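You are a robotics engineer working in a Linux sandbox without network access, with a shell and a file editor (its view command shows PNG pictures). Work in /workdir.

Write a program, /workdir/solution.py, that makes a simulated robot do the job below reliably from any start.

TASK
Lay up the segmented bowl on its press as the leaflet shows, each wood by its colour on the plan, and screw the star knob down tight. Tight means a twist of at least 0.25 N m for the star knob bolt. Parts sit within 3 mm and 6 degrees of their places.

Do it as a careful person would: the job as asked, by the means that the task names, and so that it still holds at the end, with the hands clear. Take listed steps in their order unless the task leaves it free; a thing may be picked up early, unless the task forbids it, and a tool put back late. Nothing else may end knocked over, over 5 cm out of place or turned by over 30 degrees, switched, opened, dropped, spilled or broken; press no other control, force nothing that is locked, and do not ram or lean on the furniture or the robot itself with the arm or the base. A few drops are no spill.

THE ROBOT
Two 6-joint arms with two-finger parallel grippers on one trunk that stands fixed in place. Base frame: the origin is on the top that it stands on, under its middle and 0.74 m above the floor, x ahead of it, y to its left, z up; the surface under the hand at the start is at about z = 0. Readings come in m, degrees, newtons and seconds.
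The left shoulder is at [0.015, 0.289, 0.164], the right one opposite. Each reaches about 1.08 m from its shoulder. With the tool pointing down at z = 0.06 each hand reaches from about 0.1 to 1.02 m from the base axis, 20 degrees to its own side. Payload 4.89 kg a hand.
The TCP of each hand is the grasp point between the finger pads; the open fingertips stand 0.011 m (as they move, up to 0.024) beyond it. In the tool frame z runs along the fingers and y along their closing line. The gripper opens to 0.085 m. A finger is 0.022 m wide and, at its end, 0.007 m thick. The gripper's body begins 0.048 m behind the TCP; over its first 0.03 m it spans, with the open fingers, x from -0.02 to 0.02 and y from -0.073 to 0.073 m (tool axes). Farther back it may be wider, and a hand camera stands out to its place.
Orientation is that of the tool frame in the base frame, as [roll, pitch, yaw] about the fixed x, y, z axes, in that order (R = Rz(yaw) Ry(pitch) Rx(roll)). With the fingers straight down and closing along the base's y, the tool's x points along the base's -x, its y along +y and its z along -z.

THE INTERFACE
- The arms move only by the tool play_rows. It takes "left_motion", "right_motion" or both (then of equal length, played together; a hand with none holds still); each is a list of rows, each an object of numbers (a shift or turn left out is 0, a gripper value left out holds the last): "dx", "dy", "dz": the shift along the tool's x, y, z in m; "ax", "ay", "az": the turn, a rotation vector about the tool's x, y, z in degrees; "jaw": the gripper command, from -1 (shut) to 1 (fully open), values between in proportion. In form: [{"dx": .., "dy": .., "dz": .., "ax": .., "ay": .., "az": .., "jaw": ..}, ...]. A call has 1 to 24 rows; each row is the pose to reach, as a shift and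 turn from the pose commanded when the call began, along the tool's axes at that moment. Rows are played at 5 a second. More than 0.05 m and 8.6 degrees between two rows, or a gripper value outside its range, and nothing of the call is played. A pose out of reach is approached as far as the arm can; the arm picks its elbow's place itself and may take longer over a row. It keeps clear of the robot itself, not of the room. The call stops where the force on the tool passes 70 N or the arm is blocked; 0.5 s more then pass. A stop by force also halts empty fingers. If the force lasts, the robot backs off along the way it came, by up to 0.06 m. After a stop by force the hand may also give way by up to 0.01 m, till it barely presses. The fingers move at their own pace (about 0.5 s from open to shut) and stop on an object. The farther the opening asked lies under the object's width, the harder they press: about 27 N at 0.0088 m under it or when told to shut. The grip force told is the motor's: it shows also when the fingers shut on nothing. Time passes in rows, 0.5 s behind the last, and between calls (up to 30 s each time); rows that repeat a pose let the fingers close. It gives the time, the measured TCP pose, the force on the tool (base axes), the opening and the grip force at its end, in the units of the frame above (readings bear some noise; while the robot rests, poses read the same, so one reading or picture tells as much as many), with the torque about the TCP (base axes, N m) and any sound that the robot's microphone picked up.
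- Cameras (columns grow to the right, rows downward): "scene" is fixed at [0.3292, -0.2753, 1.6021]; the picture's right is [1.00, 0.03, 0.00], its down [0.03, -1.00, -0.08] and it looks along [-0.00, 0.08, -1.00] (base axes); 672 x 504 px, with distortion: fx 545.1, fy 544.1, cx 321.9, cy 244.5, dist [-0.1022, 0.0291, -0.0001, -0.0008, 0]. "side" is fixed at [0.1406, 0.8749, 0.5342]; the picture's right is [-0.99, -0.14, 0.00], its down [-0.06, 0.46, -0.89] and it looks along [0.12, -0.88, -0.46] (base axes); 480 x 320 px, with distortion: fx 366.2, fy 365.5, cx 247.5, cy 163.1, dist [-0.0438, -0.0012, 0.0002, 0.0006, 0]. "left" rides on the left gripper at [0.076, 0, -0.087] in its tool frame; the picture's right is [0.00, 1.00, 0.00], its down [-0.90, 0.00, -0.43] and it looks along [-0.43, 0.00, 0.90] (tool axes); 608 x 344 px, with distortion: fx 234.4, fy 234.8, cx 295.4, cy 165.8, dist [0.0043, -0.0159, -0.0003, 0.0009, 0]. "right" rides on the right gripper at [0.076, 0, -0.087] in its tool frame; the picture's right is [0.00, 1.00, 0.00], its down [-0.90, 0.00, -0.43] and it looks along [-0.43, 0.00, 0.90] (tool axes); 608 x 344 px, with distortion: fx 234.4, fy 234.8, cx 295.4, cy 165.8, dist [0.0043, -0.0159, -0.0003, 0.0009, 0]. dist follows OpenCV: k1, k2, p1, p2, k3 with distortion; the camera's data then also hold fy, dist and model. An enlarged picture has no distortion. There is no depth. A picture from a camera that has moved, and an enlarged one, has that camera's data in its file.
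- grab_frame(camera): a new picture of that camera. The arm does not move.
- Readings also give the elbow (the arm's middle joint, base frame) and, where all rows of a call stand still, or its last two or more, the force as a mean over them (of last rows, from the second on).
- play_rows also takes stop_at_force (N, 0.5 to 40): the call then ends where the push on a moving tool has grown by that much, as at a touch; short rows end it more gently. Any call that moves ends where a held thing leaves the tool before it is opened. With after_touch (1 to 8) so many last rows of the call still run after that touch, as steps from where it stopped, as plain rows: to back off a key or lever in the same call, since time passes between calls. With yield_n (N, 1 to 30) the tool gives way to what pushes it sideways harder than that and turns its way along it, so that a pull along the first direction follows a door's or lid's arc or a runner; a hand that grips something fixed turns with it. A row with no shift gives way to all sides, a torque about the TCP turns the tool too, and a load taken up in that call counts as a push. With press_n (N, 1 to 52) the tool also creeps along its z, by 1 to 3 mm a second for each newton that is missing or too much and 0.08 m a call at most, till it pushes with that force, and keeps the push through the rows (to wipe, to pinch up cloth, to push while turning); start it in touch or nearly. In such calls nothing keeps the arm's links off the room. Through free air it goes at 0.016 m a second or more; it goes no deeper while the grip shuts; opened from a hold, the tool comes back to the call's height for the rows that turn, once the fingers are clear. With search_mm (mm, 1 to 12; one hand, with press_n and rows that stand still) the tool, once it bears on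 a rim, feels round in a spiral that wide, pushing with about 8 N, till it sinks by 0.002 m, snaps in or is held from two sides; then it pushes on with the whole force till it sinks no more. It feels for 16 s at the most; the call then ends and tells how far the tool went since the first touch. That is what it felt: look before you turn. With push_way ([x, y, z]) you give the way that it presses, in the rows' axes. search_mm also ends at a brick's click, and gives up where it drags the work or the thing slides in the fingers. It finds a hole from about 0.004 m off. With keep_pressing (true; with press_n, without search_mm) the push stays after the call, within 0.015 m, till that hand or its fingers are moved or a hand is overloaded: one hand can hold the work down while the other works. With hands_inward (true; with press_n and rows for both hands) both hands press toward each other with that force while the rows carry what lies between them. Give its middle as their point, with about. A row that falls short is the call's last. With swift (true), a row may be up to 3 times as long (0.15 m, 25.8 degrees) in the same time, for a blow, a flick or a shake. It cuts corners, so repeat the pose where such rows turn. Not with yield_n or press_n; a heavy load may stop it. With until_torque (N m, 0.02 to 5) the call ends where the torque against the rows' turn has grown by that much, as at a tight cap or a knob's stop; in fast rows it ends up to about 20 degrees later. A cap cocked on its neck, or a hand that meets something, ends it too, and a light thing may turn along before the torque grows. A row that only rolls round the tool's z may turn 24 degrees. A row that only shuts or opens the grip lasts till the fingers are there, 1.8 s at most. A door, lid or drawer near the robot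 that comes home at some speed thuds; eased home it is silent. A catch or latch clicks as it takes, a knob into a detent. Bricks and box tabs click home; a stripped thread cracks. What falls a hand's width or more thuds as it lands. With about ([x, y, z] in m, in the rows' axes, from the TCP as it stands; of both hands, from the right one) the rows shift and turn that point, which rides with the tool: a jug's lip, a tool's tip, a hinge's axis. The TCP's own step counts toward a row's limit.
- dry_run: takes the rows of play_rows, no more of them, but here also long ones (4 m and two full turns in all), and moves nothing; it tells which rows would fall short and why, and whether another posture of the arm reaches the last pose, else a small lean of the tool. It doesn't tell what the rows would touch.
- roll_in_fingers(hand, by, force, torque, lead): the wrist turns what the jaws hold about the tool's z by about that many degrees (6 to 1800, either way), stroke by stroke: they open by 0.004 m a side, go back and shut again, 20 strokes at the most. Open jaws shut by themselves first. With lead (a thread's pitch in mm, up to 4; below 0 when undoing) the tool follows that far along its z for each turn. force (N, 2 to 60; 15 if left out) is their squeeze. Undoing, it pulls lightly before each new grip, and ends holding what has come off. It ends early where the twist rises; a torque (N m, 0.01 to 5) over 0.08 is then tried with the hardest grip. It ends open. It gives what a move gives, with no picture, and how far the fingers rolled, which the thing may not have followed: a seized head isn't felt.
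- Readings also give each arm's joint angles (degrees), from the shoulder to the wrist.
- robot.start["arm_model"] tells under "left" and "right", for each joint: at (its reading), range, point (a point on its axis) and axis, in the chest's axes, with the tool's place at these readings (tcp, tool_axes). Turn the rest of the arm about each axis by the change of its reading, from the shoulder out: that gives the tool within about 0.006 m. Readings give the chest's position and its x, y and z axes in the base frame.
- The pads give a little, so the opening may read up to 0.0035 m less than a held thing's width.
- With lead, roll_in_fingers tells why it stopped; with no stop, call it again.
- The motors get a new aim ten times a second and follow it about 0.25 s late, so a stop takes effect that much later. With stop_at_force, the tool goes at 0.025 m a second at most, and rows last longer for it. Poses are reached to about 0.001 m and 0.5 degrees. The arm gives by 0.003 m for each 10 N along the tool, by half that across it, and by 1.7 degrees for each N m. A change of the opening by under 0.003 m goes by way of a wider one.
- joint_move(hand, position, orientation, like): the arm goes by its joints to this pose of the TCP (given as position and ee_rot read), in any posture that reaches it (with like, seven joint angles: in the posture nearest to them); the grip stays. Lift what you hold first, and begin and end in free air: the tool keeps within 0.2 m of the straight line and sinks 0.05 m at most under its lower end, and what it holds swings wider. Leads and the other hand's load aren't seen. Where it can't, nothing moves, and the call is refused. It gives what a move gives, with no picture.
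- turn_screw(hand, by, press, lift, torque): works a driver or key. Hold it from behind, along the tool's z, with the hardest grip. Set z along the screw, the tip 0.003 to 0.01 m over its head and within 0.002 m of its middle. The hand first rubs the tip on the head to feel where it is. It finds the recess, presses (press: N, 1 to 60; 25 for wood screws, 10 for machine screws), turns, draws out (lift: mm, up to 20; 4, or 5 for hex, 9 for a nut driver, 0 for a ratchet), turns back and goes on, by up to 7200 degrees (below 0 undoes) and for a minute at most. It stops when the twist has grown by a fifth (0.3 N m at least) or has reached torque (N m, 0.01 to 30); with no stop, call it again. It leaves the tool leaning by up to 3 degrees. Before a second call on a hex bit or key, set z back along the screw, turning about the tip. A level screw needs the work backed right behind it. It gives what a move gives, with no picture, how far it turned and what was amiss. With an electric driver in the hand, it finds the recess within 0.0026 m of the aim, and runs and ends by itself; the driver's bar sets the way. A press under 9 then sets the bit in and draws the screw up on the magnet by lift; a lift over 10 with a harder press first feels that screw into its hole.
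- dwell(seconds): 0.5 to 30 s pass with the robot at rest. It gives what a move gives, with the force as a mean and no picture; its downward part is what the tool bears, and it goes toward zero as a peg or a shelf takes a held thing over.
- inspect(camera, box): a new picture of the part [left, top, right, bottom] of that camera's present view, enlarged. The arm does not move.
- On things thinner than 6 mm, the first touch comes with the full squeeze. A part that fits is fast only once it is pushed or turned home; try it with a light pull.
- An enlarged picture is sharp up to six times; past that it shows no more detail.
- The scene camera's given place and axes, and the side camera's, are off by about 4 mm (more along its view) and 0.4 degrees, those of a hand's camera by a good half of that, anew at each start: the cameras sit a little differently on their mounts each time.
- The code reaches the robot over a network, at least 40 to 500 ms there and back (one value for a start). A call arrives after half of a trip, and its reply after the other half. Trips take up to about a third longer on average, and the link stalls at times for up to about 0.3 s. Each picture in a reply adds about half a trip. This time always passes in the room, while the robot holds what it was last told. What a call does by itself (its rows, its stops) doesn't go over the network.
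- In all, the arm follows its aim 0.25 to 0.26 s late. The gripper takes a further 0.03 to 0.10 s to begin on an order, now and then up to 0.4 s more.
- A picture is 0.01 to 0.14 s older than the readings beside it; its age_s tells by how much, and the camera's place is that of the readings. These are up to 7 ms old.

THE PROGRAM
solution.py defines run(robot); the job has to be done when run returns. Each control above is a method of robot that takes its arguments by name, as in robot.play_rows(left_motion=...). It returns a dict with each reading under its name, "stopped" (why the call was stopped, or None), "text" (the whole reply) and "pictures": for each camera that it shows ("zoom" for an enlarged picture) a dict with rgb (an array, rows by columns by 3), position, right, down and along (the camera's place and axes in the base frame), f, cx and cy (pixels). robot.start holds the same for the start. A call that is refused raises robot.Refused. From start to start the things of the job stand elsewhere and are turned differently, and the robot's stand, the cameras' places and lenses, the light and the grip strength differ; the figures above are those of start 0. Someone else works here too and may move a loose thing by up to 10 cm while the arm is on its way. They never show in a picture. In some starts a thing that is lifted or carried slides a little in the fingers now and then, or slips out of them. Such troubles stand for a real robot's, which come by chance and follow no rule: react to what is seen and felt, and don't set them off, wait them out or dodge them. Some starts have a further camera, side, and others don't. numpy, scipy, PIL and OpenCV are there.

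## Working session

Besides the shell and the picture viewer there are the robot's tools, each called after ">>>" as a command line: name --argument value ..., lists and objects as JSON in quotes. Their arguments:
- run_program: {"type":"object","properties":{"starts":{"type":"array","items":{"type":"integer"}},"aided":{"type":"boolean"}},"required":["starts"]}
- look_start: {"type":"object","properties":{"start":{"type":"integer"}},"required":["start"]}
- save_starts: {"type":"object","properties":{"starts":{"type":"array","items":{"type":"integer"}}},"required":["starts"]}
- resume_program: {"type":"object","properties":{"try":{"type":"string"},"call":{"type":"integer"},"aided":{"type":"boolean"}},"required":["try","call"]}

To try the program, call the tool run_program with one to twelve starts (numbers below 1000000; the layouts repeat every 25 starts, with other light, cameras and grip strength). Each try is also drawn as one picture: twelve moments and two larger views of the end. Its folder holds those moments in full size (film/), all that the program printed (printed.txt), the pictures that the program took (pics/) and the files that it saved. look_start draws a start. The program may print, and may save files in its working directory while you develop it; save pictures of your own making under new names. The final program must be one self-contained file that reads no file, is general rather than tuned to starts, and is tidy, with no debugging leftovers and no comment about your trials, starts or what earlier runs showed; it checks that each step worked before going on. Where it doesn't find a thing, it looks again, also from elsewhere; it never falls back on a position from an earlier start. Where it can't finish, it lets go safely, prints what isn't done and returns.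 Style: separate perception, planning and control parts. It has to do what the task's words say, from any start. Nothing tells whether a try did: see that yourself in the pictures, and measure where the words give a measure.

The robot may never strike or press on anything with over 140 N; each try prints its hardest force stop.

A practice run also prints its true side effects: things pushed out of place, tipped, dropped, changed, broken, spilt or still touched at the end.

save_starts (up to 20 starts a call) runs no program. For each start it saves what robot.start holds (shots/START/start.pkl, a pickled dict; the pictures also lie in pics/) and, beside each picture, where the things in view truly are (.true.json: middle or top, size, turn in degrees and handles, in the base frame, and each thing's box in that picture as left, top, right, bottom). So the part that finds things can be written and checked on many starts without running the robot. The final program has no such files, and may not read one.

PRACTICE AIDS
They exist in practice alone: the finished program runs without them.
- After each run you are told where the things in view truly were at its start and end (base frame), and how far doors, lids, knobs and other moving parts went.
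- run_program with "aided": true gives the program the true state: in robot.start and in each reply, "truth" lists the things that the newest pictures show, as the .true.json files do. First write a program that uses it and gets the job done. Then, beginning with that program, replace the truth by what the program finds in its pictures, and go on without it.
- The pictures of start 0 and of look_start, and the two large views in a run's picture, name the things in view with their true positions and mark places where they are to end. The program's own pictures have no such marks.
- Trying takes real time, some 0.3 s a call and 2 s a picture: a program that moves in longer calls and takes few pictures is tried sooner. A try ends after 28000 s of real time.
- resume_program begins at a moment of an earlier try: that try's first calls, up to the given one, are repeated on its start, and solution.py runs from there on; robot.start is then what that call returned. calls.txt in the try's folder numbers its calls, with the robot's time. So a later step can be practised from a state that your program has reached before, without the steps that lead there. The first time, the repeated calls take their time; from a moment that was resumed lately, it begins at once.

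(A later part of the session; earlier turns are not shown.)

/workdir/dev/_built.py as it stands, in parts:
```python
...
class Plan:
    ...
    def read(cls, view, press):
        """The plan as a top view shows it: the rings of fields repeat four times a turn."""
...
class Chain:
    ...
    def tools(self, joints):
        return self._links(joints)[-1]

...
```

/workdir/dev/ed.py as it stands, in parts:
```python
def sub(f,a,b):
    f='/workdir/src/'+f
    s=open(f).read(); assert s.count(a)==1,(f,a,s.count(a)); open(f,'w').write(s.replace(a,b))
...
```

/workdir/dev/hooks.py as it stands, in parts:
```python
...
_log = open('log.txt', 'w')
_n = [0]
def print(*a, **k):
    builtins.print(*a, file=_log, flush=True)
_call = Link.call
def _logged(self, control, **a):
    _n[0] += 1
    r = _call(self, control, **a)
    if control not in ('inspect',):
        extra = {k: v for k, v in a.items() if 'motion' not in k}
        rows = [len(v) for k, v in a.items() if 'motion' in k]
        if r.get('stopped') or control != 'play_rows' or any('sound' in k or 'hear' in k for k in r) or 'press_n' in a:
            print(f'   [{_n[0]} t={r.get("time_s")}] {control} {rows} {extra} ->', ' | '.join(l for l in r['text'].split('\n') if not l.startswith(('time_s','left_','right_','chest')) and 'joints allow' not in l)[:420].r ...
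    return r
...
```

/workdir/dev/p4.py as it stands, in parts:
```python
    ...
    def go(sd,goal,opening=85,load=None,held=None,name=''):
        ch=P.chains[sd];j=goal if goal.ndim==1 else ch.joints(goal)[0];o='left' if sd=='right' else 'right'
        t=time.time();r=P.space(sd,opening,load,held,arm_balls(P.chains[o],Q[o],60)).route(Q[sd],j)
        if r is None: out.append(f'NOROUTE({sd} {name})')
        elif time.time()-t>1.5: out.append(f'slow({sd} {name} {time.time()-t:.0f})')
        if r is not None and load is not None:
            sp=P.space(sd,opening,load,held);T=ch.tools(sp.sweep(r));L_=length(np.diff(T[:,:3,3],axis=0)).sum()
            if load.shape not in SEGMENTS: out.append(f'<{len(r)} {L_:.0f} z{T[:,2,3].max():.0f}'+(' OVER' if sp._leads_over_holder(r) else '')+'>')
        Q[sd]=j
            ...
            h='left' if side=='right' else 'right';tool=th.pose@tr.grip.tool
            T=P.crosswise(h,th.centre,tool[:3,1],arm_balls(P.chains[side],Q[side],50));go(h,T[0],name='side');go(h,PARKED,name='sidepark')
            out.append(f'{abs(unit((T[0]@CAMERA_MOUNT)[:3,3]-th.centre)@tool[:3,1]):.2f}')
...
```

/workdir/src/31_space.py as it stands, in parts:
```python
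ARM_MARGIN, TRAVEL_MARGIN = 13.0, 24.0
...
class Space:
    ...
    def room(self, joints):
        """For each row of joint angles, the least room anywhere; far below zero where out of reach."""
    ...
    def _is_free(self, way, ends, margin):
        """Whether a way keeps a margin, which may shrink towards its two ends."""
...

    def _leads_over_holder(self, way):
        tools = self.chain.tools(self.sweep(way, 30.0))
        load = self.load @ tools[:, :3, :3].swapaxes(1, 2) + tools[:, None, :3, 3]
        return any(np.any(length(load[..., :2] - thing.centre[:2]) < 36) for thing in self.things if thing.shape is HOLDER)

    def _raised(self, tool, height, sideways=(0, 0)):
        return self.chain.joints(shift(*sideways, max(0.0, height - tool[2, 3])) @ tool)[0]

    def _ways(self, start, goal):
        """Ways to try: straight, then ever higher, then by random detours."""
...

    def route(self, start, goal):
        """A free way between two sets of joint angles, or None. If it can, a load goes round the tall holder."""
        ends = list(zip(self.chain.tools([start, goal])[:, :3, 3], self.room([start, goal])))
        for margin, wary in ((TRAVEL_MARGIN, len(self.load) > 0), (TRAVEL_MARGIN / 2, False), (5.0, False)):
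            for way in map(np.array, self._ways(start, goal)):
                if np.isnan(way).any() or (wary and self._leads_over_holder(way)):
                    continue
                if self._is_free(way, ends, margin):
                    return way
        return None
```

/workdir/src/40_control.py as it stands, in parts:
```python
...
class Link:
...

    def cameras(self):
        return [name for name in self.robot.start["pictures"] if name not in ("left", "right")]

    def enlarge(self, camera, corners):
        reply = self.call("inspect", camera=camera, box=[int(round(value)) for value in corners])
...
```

```bash
cd /workdir/dev; cat ed.py build.py; cat > e.py <<'EOF'
from ed import *
import re
p='/workdir/src/31_space.py'
s=open(p).read()
a=s.index('    def _leads_over_holder');b=s.index('    def _raised')
s=s[:a]+s[b:]
a=s.index('    def route(')
s=s[:a]+'''    def route(self, start, goal):
        """A free way between two sets of joint angles, or None."""
        ends = list(zip(self.chain.tools([start, goal])[:, :3, 3], self.room([start, goal])))
        for margin in (TRAVEL_MARGIN, TRAVEL_MARGIN / 2, 5.0):
            for way in map(np.array, self._ways(start, goal)):
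                if not np.isnan(way).any() and self._is_free(way, ends, margin):
                    return way
        return None
'''
open(p,'w').write(s)
p='p4.py';s=open(p).read()
s=s.replace("+(' OVER' if sp._leads_over_holder(r) else '')","")
open(p,'w').write(s)
EOF
python e.py; cat p2.py; python build.py hooks.py; (OMP_NUM_THREADS=1 python p4.py 11 0 2 3 4 5 > o1.txt 2>&1 &) ; OMP_NUM_THREADS=1 python p4.py 7 9 10 12 15 19 > o2.txt 2>&1; sleep 5; cat o1.txt o2.txt
```

```text
def sub(f,a,b):
    f='/workdir/src/'+f
    s=open(f).read(); assert s.count(a)==1,(f,a,s.count(a)); open(f,'w').write(s.replace(a,b))
def between(f,a,b,new):
    f='/workdir/src/'+f
    s=open(f).read(); assert s.count(a)==1,(f,a,s.count(a)); i=s.index(a); j=len(s) if b is None else s.index(b,i)
    open(f,'w').write(s[:i]+new+s[j:])
import glob,sys
def source(extra=None,upto='99'):
    s=''.join(open(f).read() for f in sorted(glob.glob('/workdir/src/[0-9]*.py')) if f.split('/')[-1][:2]<=upto)
    if not extra and __name__=='__main__': s=''.join(l for l in s.splitlines(True) if '#DEV' not in l)
    for e in (extra or []): s+='\n\n'+open(e).read()
    return s
if __name__=='__main__':
    open('/workdir/solution.py','w').write(source(sys.argv[1:]))
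from S import *
import sys,f1
def world(s):
    v,balls,known=f1.load(s)
    sh=[k.pose[:3,3]+(0,0,164) for k in known[1:]]
    w=World(sh);w.find_fixtures(v,balls);w.find_loose(v,balls,14)
    return w,Planner(w,{'left':Chain(sh[0]),'right':Chain(sh[1])}),v
if __name__=='__main__':
  for s in map(int,sys.argv[1:]):
    w,P,v=world(s)
    for shape,n in list(COUNTS.items())[:5]:
        for t in [t for t in w.loose if t.shape is shape]:
            t.pose=w.seats(shape)[0];w.note_seated(t)
    pl=[t for t in w.loose if t.shape is PLATE][0]
    print(s,'plate',pl.pose[:3,3],'press',w.plan.pose[:3,3],[(t.shape.name,t.pose[:2,3].round()) for t in w.loose+w.fixtures])
    for side in P.chains:
        H=P.holds(side,pl,PLATE.grips)
        tools=np.array([pl.pose@g.tool for g in PLATE.grips])
        print(side,len(H),P.space(side,50,pl).room_along(tools).round(), [len(P.deliveries(h,w.seats(PLATE))) for h in H[:5]])
11 73 [] r3 r3 r3 l5[short cream segment w28] r5 r4 r4 r4 r6[short brown segment w59] r4 r3 r4 r4 l4 l3 l4 l4 l4 l6 <2 284 z150> l3 <5 804 z256> l6 <2 301 z187> l5 <4 548 z321> NOROUTE(right side) NOROUTE(right sidepark) 0.89
0 30 [] r3 r4 r4 r4[short cream segment w28] r4 r4 r4 r4 r4 r4 r4 r4 r4 r4 r4 r4 r5 r6 <4 429 z147> r4 <4 631 z209> r6 <4 265 z187> r5 <4 569 z320> 0.86
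2 29 [] r3 r4 r4 r4 r4 r4 r4 r6[short brown segment w59] r5 r3 r4 r4 r5 r4 r4 r4 r5 r6 <4 326 z147> r4 <4 473 z197> r6 <4 260 z187> r9 <4 630 z320> 0.89
3 27 [] l3 l4 l4 r4 r4 r4 r4 r4 r4 r5 r6 r4 r4 r4 r4 r5 r6 <4 372 z147> r4 <4 489 z177> r6 <2 301 z187> r5 <4 538 z320> 0.89
4 25 [] r3 r4 r4 r4[short cream segment w28] r4 r4 r4 r4 r5[short brown segment w28] r5 r3 r4 r4 r5 r4 r4 r4 l4 l6 <2 366 z159> l3 <5 609 z281> l6 <4 235 z187> l7 <4 543 z320> 0.89
7 26 [] l4 l4 r4 r5 r4 r4 r4 r6 r4 r4 r4 l4 l4 l4 l4 l4 l6 <2 364 z156> l6 <4 579 z208> l6 <4 290 z187> l6 <4 531 z320> 0.89
9 27 [] r3 r4 r4 r4 r4 r4 r6 r6 r3 r4 r4 l4 l4 l4 l6 l4 l6 <2 303 z151> l3 <4 815 z399> l6 <2 340 z187> l7 <4 574 z399> 0.88
10 28 [] r3 r4 r4 r6 r4 r4 r4 r5 r3 r4 r4 r5 r4 r4 r4 l4 l6 <2 281 z148> l3 <4 441 z190> l6 <4 257 z187> l7 <4 647 z320> 0.89
12 24 [] r3 r4 r4 r4 r4 r4 r4 r5 r4 r4 r4 r8 r4 r4 r4 l4 l6 <2 294 z151> r2 <4 515 z166> r6 <2 238 z187> l7 <4 735 z399> 0.88
15 41 [] l3 l4 l5 r5[short cream segment w28] r4 r4 r4 r4 r5 r4 r4 r4 r6 r4 r4 r4 r5 r6 <4 390 z147> r3 <2 548 z166> l9[washer w32] <2 30 z90> l9 <2 366 z189> l9[star knob bolt w10] <4 449 z207> l8 <4 627 z399> 0.89
19 26 [] r3 r3 r5 r4[short cream segment w28] r4 r4 r4 r4 l5 l3 l3 l4 l4 l4 l4 l4 l4 l6 <4 306 z157> l4 <4 500 z192> l6 <2 264 z187> r7 <4 521 z320> 0.88
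```

```bash
cd /workdir/dev; sed -i "s/go(h,T\[0\],name='side');go(h,PARKED,name='sidepark')/print([(P.chains[h].joints(t)[0].round(), P.space(h,85,other_arm=arm_balls(P.chains[side],Q[side],50)).room_along(t[None]).round()) for t in T[:9:2]], Q[side].round()) if s==11 else 0;[(go(h,t,name='side'),Q.update({h:PARKED})) for t in T[:9:2]]/" p4.py; OMP_NUM_THREADS=1 python p4.py 11; grep -l "left out" ../runs/0{19,21,22}*/log.txt
```

```text
[(array([ 68.,  -1., 112., 132., 131.,  60.]), array([26.])), (array([ 72.,  -3., 108., 122., 132.,  65.]), array([40.])), (array([  19.,   21.,   72.,   60.,   58., -141.]), array([36.])), (array([  22.,   36.,   44.,   41.,   65., -152.]), array([40.])), (array([  17.,   24.,   63.,   52.,   59., -143.]), array([40.]))] [ 44.  13.  86.  76. 111. 138.]
11 71 [] r3 r3 r3 l5[short cream segment w28] r5 r4 r4 r4 r6[short brown segment w59] r4 r3 r4 r4 l4 l3 l4 l4 l4 l6 <2 284 z150> l3 <5 804 z256> l6 <2 301 z187> l5 <4 548 z321> NOROUTE(right side) NOROUTE(right side) 0.89
```

```bash
cd /workdir/dev; python - <<'EOF'
s=open('hooks.py').read()
s=s.replace("    r = _call(self, control, **a)\n","    r = _call(self, control, **a)\n    if r.get('time_s', 0) > LIMIT: raise SystemError('time limit of the practice run')\n",1)
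s=s.replace("_n = [0]\n","_n = [0]\nLIMIT = 2600\n",1)
open('hooks.py','w').write(s)
EOF
cat > e.py <<'EOF'
from ed import *
sub('40_control.py','''    def cameras(self):
        return [name for name in self.robot.start["pictures"] if name not in ("left", "right")]

''','')
EOF
python e.py; grep -n "cameras()" ../src/*.py; python build.py hooks.py; python -c "import ast;ast.parse(open('/workdir/solution.py').read())"
```

```text
(no output)
```

>>> run_program --starts '[51,53,56,58,60,61,63,64,66,67,68,69]'

```text
start 51: the program ran to its end; ended at 1453 s after 803 calls; force stops 0; side effects: none; picture: runs/023_start51/film.png
truly, at the start (base frame, m): short cream segment middle [0.151, 0.143, 0.016], turned 15.0 degrees; short brown segment middle [0.298, 0.236, 0.016], turned -114.0 degrees; short cream segment middle [0.204, 0.392, 0.016], turned 110.0 degrees; short brown segment middle [0.366, 0.254, 0.016], turned -77.0 degrees; short cream segment middle [0.217, 0.217, 0.016], turned -117.0 degrees; short brown segment middle [0.367, 0.145, 0.016], turned -89.0 degrees; short cream segment middle [0.311, 0.141, 0.016], turned 64.0 degrees; short brown segment middle [0.277, 0.355, 0.016], turned 147.0 degrees; long red segment middle [0.426, 0.151, 0.016], turned -116.0 degrees; long cream segment middle [0.531, 0.257, 0.011], turned -92.0 degrees; long red segment middle [0.384, 0.343, 0.016], turned -115.0 degrees; long cream segment middle [0.373, 0.442, 0.011], turned 6.0 degrees; long red segment middle [0.559, 0.077, 0.016], turned -77.0 degrees; long cream segment middle [0.444, 0.245, 0.011], turned -88.0 degrees; long red segment middle [0.495, 0.149, 0.016], turned -92.0 degrees; long cream segment middle [0.488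, 0.428, 0.011], turned -24.0 degrees
truly, at the end (base frame, m): short cream segment middle [0.38, 0.008, 0.048], turned 0.0 degrees; short brown segment middle [0.421, -0.091, 0.047], turned -135.0 degrees; short cream segment middle [0.38, -0.108, 0.047], turned 180.0 degrees; short brown segment middle [0.421, -0.009, 0.047], turned -44.0 degrees; short cream segment middle [0.438, -0.05, 0.047], turned -90.0 degrees; short brown segment middle [0.339, -0.009, 0.048], turned 46.0 degrees; short cream segment middle [0.322, -0.05, 0.048], turned 90.0 degrees; short brown segment middle [0.339, -0.091, 0.048], turned 135.0 degrees; long red segment middle [0.353, -0.115, 0.069], turned 157.0 degrees; long cream segment middle [0.407, -0.115, 0.065], turned -158.0 degrees; long red segment middle [0.315, -0.023, 0.069], turned 67.0 degrees; long cream segment middle [0.353, 0.014, 0.065], turned 22.0 degrees; long red segment middle [0.406, 0.015, 0.069], turned -22.0 degrees; long cream segment middle [0.315, -0.076, 0.065], turned 112.0 degrees; long red segment middle [0.445, -0.077, 0.069], turned -112.0 degrees; long cream segment middle [0.445, -0.023, 0.065], turned -67.0 degrees

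start 53: the program ran to its end; ended at 1015 s after 635 calls; force stops 0; side effects: none; picture: runs/023_start53/film.png
truly, at the start (base frame, m): short cream segment middle [0.188, 0.077, 0.016], turned 67.0 degrees; short brown segment middle [0.22, 0.175, 0.016], turned -32.0 degrees; short cream segment middle [0.007, 0.262, 0.016], turned -4.0 degrees; short brown segment middle [0.266, 0.08, 0.016], turned -75.0 degrees; short cream segment middle [0.111, 0.162, 0.016], turned 97.0 degrees; short brown segment middle [0.329, 0.144, 0.016], turned -100.0 degrees; short cream segment middle [0.14, -0.077, 0.016], turned 96.0 degrees; short brown segment middle [0.216, 0.255, 0.016], turned 179.0 degrees; long red segment middle [0.384, 0.097, 0.016], turned -81.0 degrees; long cream segment middle [0.48, 0.193, 0.011], turned 40.0 degrees; long red segment middle [0.382, 0.298, 0.016], turned -88.0 degrees; long cream segment middle [0.311, 0.328, 0.011], turned 112.0 degrees; long red segment middle [0.507, 0.06, 0.016], turned -135.0 degrees; long cream segment middle [0.397, 0.188, 0.011], turned -98.0 degrees; long red segment middle [0.434, 0.08, 0.016], turned -89.0 degrees; long cream segment middle [0.461, 0.313, 0.011], turned 35.0 degrees
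truly, at the end (base frame, m): short cream segment middle [0.33, -0.042, 0.047], turned 1.0 degrees; short brown segment middle [0.371, -0.059, 0.048], turned -44.0 degrees; short cream segment middle [0.388, -0.1, 0.048], turned -90.0 degrees; short brown segment middle [0.371, -0.141, 0.048], turned -133.0 degrees; short cream segment middle [0.33, -0.158, 0.048], turned -180.0 degrees; short brown segment middle [0.289, -0.059, 0.047], turned 45.0 degrees; short cream segment middle [0.272, -0.1, 0.047], turned 90.0 degrees; short brown segment middle [0.289, -0.141, 0.047], turned 136.0 degrees; long red segment middle [0.356, -0.035, 0.069], turned -22.0 degrees; long cream segment middle [0.302, -0.035, 0.065], turned 22.0 degrees; long red segment middle [0.395, -0.127, 0.069], turned -112.0 degrees; long cream segment middle [0.265, -0.128, 0.065], turned 112.0 degrees; long red segment middle [0.303, -0.165, 0.069], turned 158.0 degrees; long cream segment middle [0.358, -0.165, 0.065], turned -158.0 degrees; long red segment middle [0.265, -0.073, 0.069], turned 67.0 degrees; long cream segment middle [0.395, -0.073, 0.065], turned -68.0 degrees

start 56: the program ran to its end; ended at 1777 s after 905 calls; force stops 0; side effects: none; picture: runs/023_start56/film.png
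truly, at the start (base frame, m): short cream segment middle [0.173, 0.018, 0.016], turned 77.0 degrees; short brown segment middle [0.252, 0.12, 0.016], turned -102.0 degrees; short cream segment middle [0.107, 0.189, 0.016], turned -168.0 degrees; short brown segment middle [0.257, 0.04, 0.016], turned -120.0 degrees; short cream segment middle [0.129, 0.114, 0.016], turned -54.0 degrees; short brown segment middle [0.36, 0.059, 0.016], turned -83.0 degrees; short cream segment middle [0.239, -0.074, 0.016], turned -106.0 degrees; short brown segment middle [0.217, 0.223, 0.016], turned -74.0 degrees; long red segment middle [0.426, 0.044, 0.016], turned -83.0 degrees; long cream segment middle [0.539, 0.173, 0.011], turned -57.0 degrees; long red segment middle [0.43, 0.255, 0.016], turned -76.0 degrees; long cream segment middle [0.371, 0.25, 0.011], turned -97.0 degrees; long red segment middle [0.548, 0.073, 0.016], turned -101.0 degrees; long cream segment middle [0.458, 0.136, 0.011], turned -79.0 degrees; long red segment middle [0.514, -0.034, 0.016], turned -73.0 degrees; long cream segment middle [0.542, 0.277, 0.011], turned -52.0 degrees
truly, at the end (base frame, m): short cream segment middle [0.322, -0.15, 0.048], turned 89.0 degrees; short brown segment middle [0.339, -0.191, 0.047], turned 134.0 degrees; short cream segment middle [0.38, -0.208, 0.047], turned 179.0 degrees; short brown segment middle [0.421, -0.191, 0.047], turned -134.0 degrees; short cream segment middle [0.38, -0.092, 0.048], turned 0.0 degrees; short brown segment middle [0.421, -0.109, 0.048], turned -45.0 degrees; short cream segment middle [0.438, -0.15, 0.047], turned -89.0 degrees; short brown segment middle [0.339, -0.109, 0.048], turned 46.0 degrees; long red segment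 middle [0.445, -0.177, 0.069], turned -112.0 degrees; long cream segment middle [0.353, -0.085, 0.065], turned 23.0 degrees; long red segment middle [0.316, -0.123, 0.069], turned 67.0 degrees; long cream segment middle [0.407, -0.215, 0.065], turned -158.0 degrees; long red segment middle [0.353, -0.215, 0.069], turned 158.0 degrees; long cream segment middle [0.315, -0.177, 0.065], turned 112.0 degrees; long red segment middle [0.407, -0.085, 0.069], turned -23.0 degrees; long cream segment middle [0.445, -0.124, 0.065], turned -67.0 degrees

start 58: the program ran to its end; ended at 1414 s after 664 calls; force stops 0; side effects: none; picture: runs/023_start58/film.png
truly, at the start (base frame, m): short cream segment middle [0.237, 0.025, 0.016], turned -94.0 degrees; short brown segment middle [0.306, 0.183, 0.016], turned -66.0 degrees; short cream segment middle [0.124, 0.21, 0.016], turned -76.0 degrees; short brown segment middle [0.311, 0.084, 0.016], turned -71.0 degrees; short cream segment middle [0.229, 0.166, 0.016], turned 38.0 degrees; short brown segment middle [0.367, 0.067, 0.016], turned 86.0 degrees; short cream segment middle [0.186, -0.068, 0.016], turned -101.0 degrees; short brown segment middle [0.209, 0.328, 0.016], turned 55.0 degrees; long red segment middle [0.427, 0.03, 0.016], turned -103.0 degrees; long cream segment middle [0.552, 0.172, 0.011], turned -71.0 degrees; long red segment middle [0.382, 0.259, 0.016], turned -94.0 degrees; long cream segment middle [0.389, 0.373, 0.011], turned 39.0 degrees; long red segment middle [0.542, 0.017, 0.016], turned 85.0 degrees; long cream segment middle [0.467, 0.152, 0.011], turned -74.0 degrees; long red segment middle [0.486, 0.042, 0.016], turned -95.0 degrees; long cream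 segment middle [0.518, 0.309, 0.011], turned 70.0 degrees
truly, at the end (base frame, m): short cream segment middle [0.38, -0.208, 0.048], turned 180.0 degrees; short brown segment middle [0.421, -0.191, 0.047], turned -135.0 degrees; short cream segment middle [0.322, -0.15, 0.048], turned 90.0 degrees; short brown segment middle [0.421, -0.109, 0.047], turned -44.0 degrees; short cream segment middle [0.38, -0.092, 0.047], turned 1.0 degrees; short brown segment middle [0.339, -0.109, 0.048], turned 45.0 degrees; short cream segment middle [0.438, -0.15, 0.047], turned -90.0 degrees; short brown segment middle [0.339, -0.191, 0.048], turned 135.0 degrees; long red segment middle [0.445, -0.177, 0.069], turned -112.0 degrees; long cream segment middle [0.445, -0.123, 0.065], turned -67.0 degrees; long red segment middle [0.353, -0.215, 0.069], turned 157.0 degrees; long cream segment middle [0.315, -0.176, 0.065], turned -67.0 degrees; long red segment middle [0.315, -0.123, 0.069], turned 68.0 degrees; long cream segment middle [0.408, -0.215, 0.065], turned -158.0 degrees; long red segment middle [0.406, -0.085, 0.069], turned -23.0 degrees; long cream segment middle [0.353, -0.086, 0.065], turned 23.0 degrees

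start 60: the program ran to its end; ended at 1111 s after 613 calls; force stops 0; side effects: none; picture: runs/023_start60/film.png
truly, at the start (base frame, m): short cream segment middle [0.143, 0.078, 0.016], turned 47.0 degrees; short brown segment middle [0.218, 0.213, 0.016], turned -95.0 degrees; short cream segment middle [0.161, 0.324, 0.016], turned -65.0 degrees; short brown segment middle [0.346, 0.256, 0.016], turned -67.0 degrees; short cream segment middle [0.149, 0.174, 0.016], turned 95.0 degrees; short brown segment middle [0.33, 0.12, 0.016], turned 77.0 degrees; short cream segment middle [0.236, 0.092, 0.016], turned 40.0 degrees; short brown segment middle [0.275, 0.342, 0.016], turned -62.0 degrees; long red segment middle [0.428, 0.145, 0.016], turned -94.0 degrees; long cream segment middle [0.564, 0.249, 0.011], turned 35.0 degrees; long red segment middle [0.427, 0.353, 0.016], turned -83.0 degrees; long cream segment middle [0.37, 0.346, 0.011], turned -79.0 degrees; long red segment middle [0.557, 0.01, 0.016], turned -96.0 degrees; long cream segment middle [0.451, 0.25, 0.011], turned -69.0 degrees; long red segment middle [0.525, 0.106, 0.016], turned -107.0 degrees; long cream segment middle [0.545, 0.365, 0.011], turned -105.0 degrees
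truly, at the end (base frame, m): short cream segment middle [0.38, -0.108, 0.047], turned -180.0 degrees; short brown segment middle [0.421, -0.091, 0.047], turned -134.0 degrees; short cream segment middle [0.438, -0.05, 0.047], turned -90.0 degrees; short brown segment middle [0.421, -0.009, 0.048], turned -46.0 degrees; short cream segment middle [0.322, -0.05, 0.047], turned 90.0 degrees; short brown segment middle [0.339, -0.009, 0.048], turned 46.0 degrees; short cream segment middle [0.38, 0.008, 0.048], turned 0.0 degrees; short brown segment middle [0.339, -0.091, 0.047], turned 135.0 degrees; long red segment middle [0.407, 0.015, 0.069], turned -22.0 degrees; long cream segment middle [0.352, 0.015, 0.065], turned 22.0 degrees; long red segment middle [0.315, -0.023, 0.069], turned 67.0 degrees; long cream segment middle [0.407, -0.115, 0.065], turned -158.0 degrees; long red segment middle [0.445, -0.077, 0.069], turned -112.0 degrees; long cream segment middle [0.445, -0.023, 0.065], turned -67.0 degrees; long red segment middle [0.353, -0.115, 0.069], turned 157.0 degrees; long cream segment middle [0.315, -0.077, 0.065], turned 112.0 degrees

start 61: the program ran to its end; ended at 1394 s after 782 calls; force stops 0; side effects: none; picture: runs/023_start61/film.png
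truly, at the start (base frame, m): short cream segment middle [0.191, 0.11, 0.016], turned -157.0 degrees; short brown segment middle [0.23, 0.27, 0.016], turned -83.0 degrees; short cream segment middle [0.266, 0.53, 0.016], turned -48.0 degrees; short brown segment middle [0.335, 0.36, 0.016], turned -77.0 degrees; short cream segment middle [0.116, 0.238, 0.016], turned 114.0 degrees; short brown segment middle [0.304, 0.237, 0.016], turned -101.0 degrees; short cream segment middle [0.191, 0.188, 0.016], turned -88.0 degrees; short brown segment middle [0.189, 0.403, 0.016], turned -124.0 degrees; long red segment middle [0.426, 0.257, 0.016], turned -94.0 degrees; long cream segment middle [0.489, 0.22, 0.011], turned -88.0 degrees; long red segment middle [0.438, 0.443, 0.016], turned -92.0 degrees; long cream segment middle [0.487, 0.347, 0.011], turned -81.0 degrees; long red segment middle [0.556, 0.079, 0.016], turned -33.0 degrees; long cream segment middle [0.429, 0.352, 0.011], turned -77.0 degrees; long red segment middle [0.553, 0.172, 0.016], turned -89.0 degrees; long cream segment middle [0.518, 0.487, 0.011], turned -124.0 degrees
truly, at the end (base frame, m): short cream segment middle [0.38, -0.008, 0.047], turned -179.0 degrees; short brown segment middle [0.339, 0.091, 0.048], turned 45.0 degrees; short cream segment middle [0.38, 0.108, 0.048], turned 1.0 degrees; short brown segment middle [0.421, 0.091, 0.048], turned -46.0 degrees; short cream segment middle [0.322, 0.05, 0.047], turned 89.0 degrees; short brown segment middle [0.421, 0.009, 0.047], turned -134.0 degrees; short cream segment middle [0.438, 0.05, 0.047], turned -89.0 degrees; short brown segment middle [0.339, 0.009, 0.047], turned 135.0 degrees; long red segment middle [0.445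, 0.024, 0.069], turned -112.0 degrees; long cream segment middle [0.444, 0.077, 0.065], turned -67.0 degrees; long red segment middle [0.316, 0.077, 0.069], turned 67.0 degrees; long cream segment middle [0.315, 0.024, 0.065], turned 112.0 degrees; long red segment middle [0.407, 0.115, 0.069], turned -22.0 degrees; long cream segment middle [0.353, 0.114, 0.065], turned 22.0 degrees; long red segment middle [0.353, -0.015, 0.069], turned 158.0 degrees; long cream segment middle [0.408, -0.015, 0.065], turned -157.0 degrees

start 63: the program ran to its end; ended at 1022 s after 640 calls; force stops 0; side effects: none; picture: runs/023_start63/film.png
truly, at the start (base frame, m): short cream segment middle [0.164, 0.111, 0.016], turned 122.0 degrees; short brown segment middle [0.278, 0.215, 0.016], turned -38.0 degrees; short cream segment middle [0.246, 0.399, 0.016], turned 166.0 degrees; short brown segment middle [0.365, 0.241, 0.016], turned -71.0 degrees; short cream segment middle [0.168, 0.267, 0.016], turned 147.0 degrees; short brown segment middle [0.378, 0.158, 0.016], turned -96.0 degrees; short cream segment middle [0.258, 0.105, 0.016], turned -124.0 degrees; short brown segment middle [0.401, 0.449, 0.016], turned 89.0 degrees; long red segment middle [0.436, 0.129, 0.016], turned 73.0 degrees; long cream segment middle [0.511, 0.249, 0.011], turned -99.0 degrees; long red segment middle [0.3, 0.308, 0.016], turned -87.0 degrees; long cream segment middle [0.399, 0.344, 0.011], turned -66.0 degrees; long red segment middle [0.551, 0.023, 0.016], turned 57.0 degrees; long cream segment middle [0.44, 0.233, 0.011], turned -98.0 degrees; long red segment middle [0.532, 0.147, 0.016], turned -129.0 degrees; long cream segment middle [0.509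, 0.377, 0.011], turned -87.0 degrees
truly, at the end (base frame, m): short cream segment middle [0.322, -0.05, 0.048], turned 90.0 degrees; short brown segment middle [0.339, -0.091, 0.047], turned 134.0 degrees; short cream segment middle [0.38, -0.108, 0.047], turned -179.0 degrees; short brown segment middle [0.421, -0.009, 0.048], turned -44.0 degrees; short cream segment middle [0.38, 0.008, 0.048], turned 0.0 degrees; short brown segment middle [0.421, -0.091, 0.047], turned -135.0 degrees; short cream segment middle [0.438, -0.05, 0.047], turned -89.0 degrees; short brown segment middle [0.339, -0.009, 0.048], turned 45.0 degrees; long red segment middle [0.315, -0.023, 0.069], turned 67.0 degrees; long cream segment middle [0.406, -0.115, 0.065], turned -157.0 degrees; long red segment middle [0.353, -0.115, 0.069], turned 158.0 degrees; long cream segment middle [0.353, 0.015, 0.065], turned 22.0 degrees; long red segment middle [0.407, 0.015, 0.069], turned -23.0 degrees; long cream segment middle [0.444, -0.022, 0.065], turned -68.0 degrees; long red segment middle [0.445, -0.076, 0.069], turned -112.0 degrees; long cream segment middle [0.315, -0.076, 0.065], turned 112.0 degrees

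start 64: the program ran to its end; ended at 1160 s after 674 calls; force stops 0; side effects: none; picture: runs/023_start64/film.png
truly, at the start (base frame, m): short cream segment middle [0.14, 0.009, 0.016], turned -62.0 degrees; short brown segment middle [0.183, 0.142, 0.016], turned -116.0 degrees; short cream segment middle [0.104, 0.253, 0.016], turned 58.0 degrees; short brown segment middle [0.353, 0.233, 0.016], turned -97.0 degrees; short cream segment middle [0.222, 0.241, 0.016], turned -8.0 degrees; short brown segment middle [0.352, 0.133, 0.016], turned -105.0 degrees; short cream segment middle [0.267, 0.112, 0.016], turned -65.0 degrees; short brown segment middle [0.304, 0.346, 0.016], turned -101.0 degrees; long red segment middle [0.428, 0.145, 0.016], turned -94.0 degrees; long cream segment middle [0.477, 0.253, 0.011], turned -90.0 degrees; long red segment middle [0.433, 0.363, 0.016], turned -86.0 degrees; long cream segment middle [0.381, 0.359, 0.011], turned -86.0 degrees; long red segment middle [0.551, 0.188, 0.016], turned -103.0 degrees; long cream segment middle [0.42, 0.263, 0.011], turned -94.0 degrees; long red segment middle [0.478, 0.158, 0.016], turned -94.0 degrees; long cream segment middle [0.506, 0.37, 0.011], turned -19.0 degrees
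truly, at the end (base frame, m): short cream segment middle [0.38, -0.108, 0.047], turned -180.0 degrees; short brown segment middle [0.421, -0.009, 0.047], turned -46.0 degrees; short cream segment middle [0.38, 0.008, 0.047], turned 1.0 degrees; short brown segment middle [0.339, -0.091, 0.048], turned 135.0 degrees; short cream segment middle [0.322, -0.05, 0.048], turned 91.0 degrees; short brown segment middle [0.421, -0.091, 0.047], turned -136.0 degrees; short cream segment middle [0.438, -0.05, 0.047], turned -89.0 degrees; short brown segment middle [0.339, -0.009, 0.048], turned 46.0 degrees; long red segment middle [0.353, -0.114, 0.069], turned 157.0 degrees; long cream segment middle [0.407, -0.114, 0.065], turned -157.0 degrees; long red segment middle [0.407, 0.015, 0.069], turned -23.0 degrees; long cream segment middle [0.444, -0.023, 0.065], turned -68.0 degrees; long red segment middle [0.445, -0.077, 0.069], turned -113.0 degrees; long cream segment middle [0.353, 0.015, 0.065], turned 22.0 degrees; long red segment middle [0.315, -0.023, 0.069], turned 68.0 degrees; long cream segment middle [0.316, -0.076, 0.065], turned 113.0 degrees

start 66: the program ran to its end; ended at 1268 s after 654 calls; force stops 0; side effects: none; picture: runs/023_start66/film.png
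truly, at the start (base frame, m): short cream segment middle [0.195, 0.154, 0.016], turned -66.0 degrees; short brown segment middle [0.306, 0.246, 0.016], turned -88.0 degrees; short cream segment middle [0.154, 0.294, 0.016], turned -78.0 degrees; short brown segment middle [0.363, 0.264, 0.016], turned -76.0 degrees; short cream segment middle [0.247, 0.258, 0.016], turned 88.0 degrees; short brown segment middle [0.36, 0.15, 0.016], turned -70.0 degrees; short cream segment middle [0.277, 0.171, 0.016], turned -91.0 degrees; short brown segment middle [0.277, 0.362, 0.016], turned 141.0 degrees; long red segment middle [0.418, 0.129, 0.016], turned -88.0 degrees; long cream segment middle [0.511, 0.264, 0.011], turned 143.0 degrees; long red segment middle [0.508, 0.347, 0.016], turned 155.0 degrees; long cream segment middle [0.371, 0.361, 0.011], turned -81.0 degrees; long red segment middle [0.534, 0.052, 0.016], turned -104.0 degrees; long cream segment middle [0.441, 0.254, 0.011], turned -91.0 degrees; long red segment middle [0.518, 0.142, 0.016], turned -77.0 degrees; long cream segment middle [0.406, 0.463, 0.011], turned 163.0 degrees
truly, at the end (base frame, m): short cream segment middle [0.38, 0.008, 0.047], turned 0.0 degrees; short brown segment middle [0.421, -0.091, 0.047], turned -136.0 degrees; short cream segment middle [0.38, -0.108, 0.048], turned 178.0 degrees; short brown segment middle [0.338, -0.091, 0.048], turned 135.0 degrees; short cream segment middle [0.322, -0.05, 0.047], turned 88.0 degrees; short brown segment middle [0.421, -0.009, 0.047], turned -44.0 degrees; short cream segment middle [0.438, -0.05, 0.047], turned -90.0 degrees; short brown segment middle [0.339, -0.009, 0.047], turned 44.0 degrees; long red segment middle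 [0.352, -0.115, 0.069], turned 157.0 degrees; long cream segment middle [0.315, -0.077, 0.065], turned 113.0 degrees; long red segment middle [0.315, -0.023, 0.069], turned 68.0 degrees; long cream segment middle [0.445, -0.023, 0.065], turned -67.0 degrees; long red segment middle [0.445, -0.077, 0.069], turned -112.0 degrees; long cream segment middle [0.406, -0.115, 0.065], turned -157.0 degrees; long red segment middle [0.407, 0.015, 0.069], turned -22.0 degrees; long cream segment middle [0.354, 0.015, 0.065], turned 23.0 degrees

start 67: the program ran to its end; ended at 1447 s after 729 calls; force stops 0; side effects: none; picture: runs/023_start67/film.png
truly, at the start (base frame, m): short cream segment middle [0.198, 0.037, 0.016], turned -64.0 degrees; short brown segment middle [0.262, 0.173, 0.016], turned -84.0 degrees; short cream segment middle [0.166, 0.256, 0.016], turned 177.0 degrees; short brown segment middle [0.345, 0.123, 0.016], turned -112.0 degrees; short cream segment middle [0.202, 0.166, 0.016], turned -122.0 degrees; short brown segment middle [0.463, 0.021, 0.016], turned -79.0 degrees; short cream segment middle [0.271, 0.066, 0.016], turned -110.0 degrees; short brown segment middle [0.358, 0.262, 0.016], turned 64.0 degrees; long red segment middle [0.551, -0.048, 0.016], turned -101.0 degrees; long cream segment middle [0.488, 0.144, 0.011], turned -82.0 degrees; long red segment middle [0.424, 0.24, 0.016], turned -87.0 degrees; long cream segment middle [0.455, 0.372, 0.011], turned -121.0 degrees; long red segment middle [0.563, 0.151, 0.016], turned -145.0 degrees; long cream segment middle [0.418, 0.143, 0.011], turned -81.0 degrees; long red segment middle [0.541, 0.047, 0.016], turned -103.0 degrees; long cream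 segment middle [0.563, 0.239, 0.011], turned 50.0 degrees
truly, at the end (base frame, m): short cream segment middle [0.38, -0.092, 0.047], turned -1.0 degrees; short brown segment middle [0.339, -0.191, 0.048], turned 134.0 degrees; short cream segment middle [0.322, -0.15, 0.048], turned 91.0 degrees; short brown segment middle [0.421, -0.191, 0.047], turned -135.0 degrees; short cream segment middle [0.38, -0.208, 0.047], turned 178.0 degrees; short brown segment middle [0.421, -0.109, 0.047], turned -45.0 degrees; short cream segment middle [0.438, -0.15, 0.047], turned -90.0 degrees; short brown segment middle [0.339, -0.109, 0.048], turned 45.0 degrees; long red segment middle [0.445, -0.177, 0.069], turned -112.0 degrees; long cream segment middle [0.407, -0.215, 0.065], turned -157.0 degrees; long red segment middle [0.316, -0.123, 0.069], turned 68.0 degrees; long cream segment middle [0.316, -0.177, 0.065], turned 113.0 degrees; long red segment middle [0.353, -0.215, 0.069], turned 157.0 degrees; long cream segment middle [0.445, -0.123, 0.065], turned -68.0 degrees; long red segment middle [0.407, -0.086, 0.069], turned -23.0 degrees; long cream segment middle [0.354, -0.085, 0.065], turned 23.0 degrees

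start 68: the program ran to its end; ended at 1420 s after 813 calls; force stops 0; side effects: none; picture: runs/023_start68/film.png
truly, at the start (base frame, m): short cream segment middle [0.132, 0.057, 0.016], turned 167.0 degrees; short brown segment middle [0.245, 0.295, 0.016], turned 80.0 degrees; short cream segment middle [0.05, 0.287, 0.016], turned 21.0 degrees; short brown segment middle [0.317, 0.242, 0.016], turned -89.0 degrees; short cream segment middle [0.031, 0.205, 0.016], turned -64.0 degrees; short brown segment middle [0.352, 0.135, 0.016], turned -94.0 degrees; short cream segment middle [0.257, 0.117, 0.016], turned 2.0 degrees; short brown segment middle [0.306, 0.38, 0.016], turned 47.0 degrees; long red segment middle [0.424, 0.12, 0.016], turned 104.0 degrees; long cream segment middle [0.509, 0.254, 0.011], turned -139.0 degrees; long red segment middle [0.43, 0.342, 0.016], turned 82.0 degrees; long cream segment middle [0.339, 0.458, 0.011], turned -152.0 degrees; long red segment middle [0.549, 0.005, 0.016], turned 74.0 degrees; long cream segment middle [0.42, 0.225, 0.011], turned -96.0 degrees; long red segment middle [0.519, 0.168, 0.016], turned -88.0 degrees; long cream segment middle [0.523, 0.342, 0.011], turned 69.0 degrees
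truly, at the end (base frame, m): short cream segment middle [0.38, -0.108, 0.047], turned 179.0 degrees; short cream segment middle [0.322, -0.05, 0.047], turned 90.0 degrees; short brown segment middle [0.421, -0.091, 0.047], turned -134.0 degrees; short cream segment middle [0.438, -0.05, 0.048], turned -90.0 degrees; short brown segment middle [0.421, -0.009, 0.048], turned -44.0 degrees; short brown segment middle [0.339, -0.091, 0.047], turned 134.0 degrees; long red segment middle [0.353, -0.115, 0.069], turned 157.0 degrees; long cream segment middle [0.407, -0.115, 0.065], turned -157.0 degrees; long red segment middle [0.406, 0.015, 0.069], turned -22.0 degrees; long cream segment middle [0.316, -0.076, 0.065], turned 113.0 degrees; long red segment middle [0.315, -0.023, 0.069], turned 68.0 degrees; long cream segment middle [0.445, -0.023, 0.065], turned -68.0 degrees; long red segment middle [0.445, -0.077, 0.069], turned -113.0 degrees; long cream segment middle [0.352, 0.014, 0.065], turned 22.0 degrees; brown rim ring middle [0.379, -0.05, 0.082], turned 0.0 degrees; round press plate middle [0.379, -0.051, 0.099], turned 20.0 degrees

start 69: the program ran to its end; ended at 1248 s after 633 calls; force stops 0; side effects: none; picture: runs/023_start69/film.png
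truly, at the start (base frame, m): short cream segment middle [0.145, 0.045, 0.016], turned -10.0 degrees; short brown segment middle [0.206, 0.233, 0.016], turned -107.0 degrees; short cream segment middle [0.216, 0.412, 0.016], turned 130.0 degrees; short brown segment middle [0.275, 0.186, 0.016], turned -122.0 degrees; short cream segment middle [0.117, 0.287, 0.016], turned -84.0 degrees; short brown segment middle [0.356, 0.145, 0.016], turned -81.0 degrees; short cream segment middle [0.267, 0.104, 0.016], turned -85.0 degrees; short brown segment middle [0.331, 0.49, 0.016], turned -32.0 degrees; long red segment middle [0.437, 0.155, 0.016], turned -93.0 degrees; long cream segment middle [0.488, 0.241, 0.011], turned -92.0 degrees; long red segment middle [0.49, 0.476, 0.016], turned -179.0 degrees; long cream segment middle [0.369, 0.364, 0.011], turned 172.0 degrees; long red segment middle [0.562, 0.191, 0.016], turned 31.0 degrees; long cream segment middle [0.425, 0.249, 0.011], turned -93.0 degrees; long red segment middle [0.531, 0.092, 0.016], turned -123.0 degrees; long cream segment middle [0.5, 0.393, 0.011], turned -82.0 degrees
truly, at the end (base frame, m): short cream segment middle [0.38, 0.008, 0.048], turned 1.0 degrees; short brown segment middle [0.339, -0.091, 0.048], turned 135.0 degrees; short cream segment middle [0.322, -0.05, 0.048], turned 89.0 degrees; short brown segment middle [0.421, -0.091, 0.047], turned -136.0 degrees; short cream segment middle [0.38, -0.108, 0.047], turned 178.0 degrees; short brown segment middle [0.421, -0.009, 0.047], turned -44.0 degrees; short cream segment middle [0.438, -0.05, 0.047], turned -90.0 degrees; short brown segment middle [0.339, -0.009, 0.048], turned 45.0 degrees; long red segment middle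 [0.353, -0.115, 0.069], turned 158.0 degrees; long cream segment middle [0.406, -0.115, 0.065], turned -157.0 degrees; long red segment middle [0.315, -0.023, 0.069], turned 67.0 degrees; long cream segment middle [0.315, -0.076, 0.065], turned 113.0 degrees; long red segment middle [0.407, 0.015, 0.069], turned -23.0 degrees; long cream segment middle [0.445, -0.023, 0.065], turned -67.0 degrees; long red segment middle [0.445, -0.077, 0.069], turned -112.0 degrees; long cream segment middle [0.353, 0.014, 0.065], turned 22.0 degrees
```

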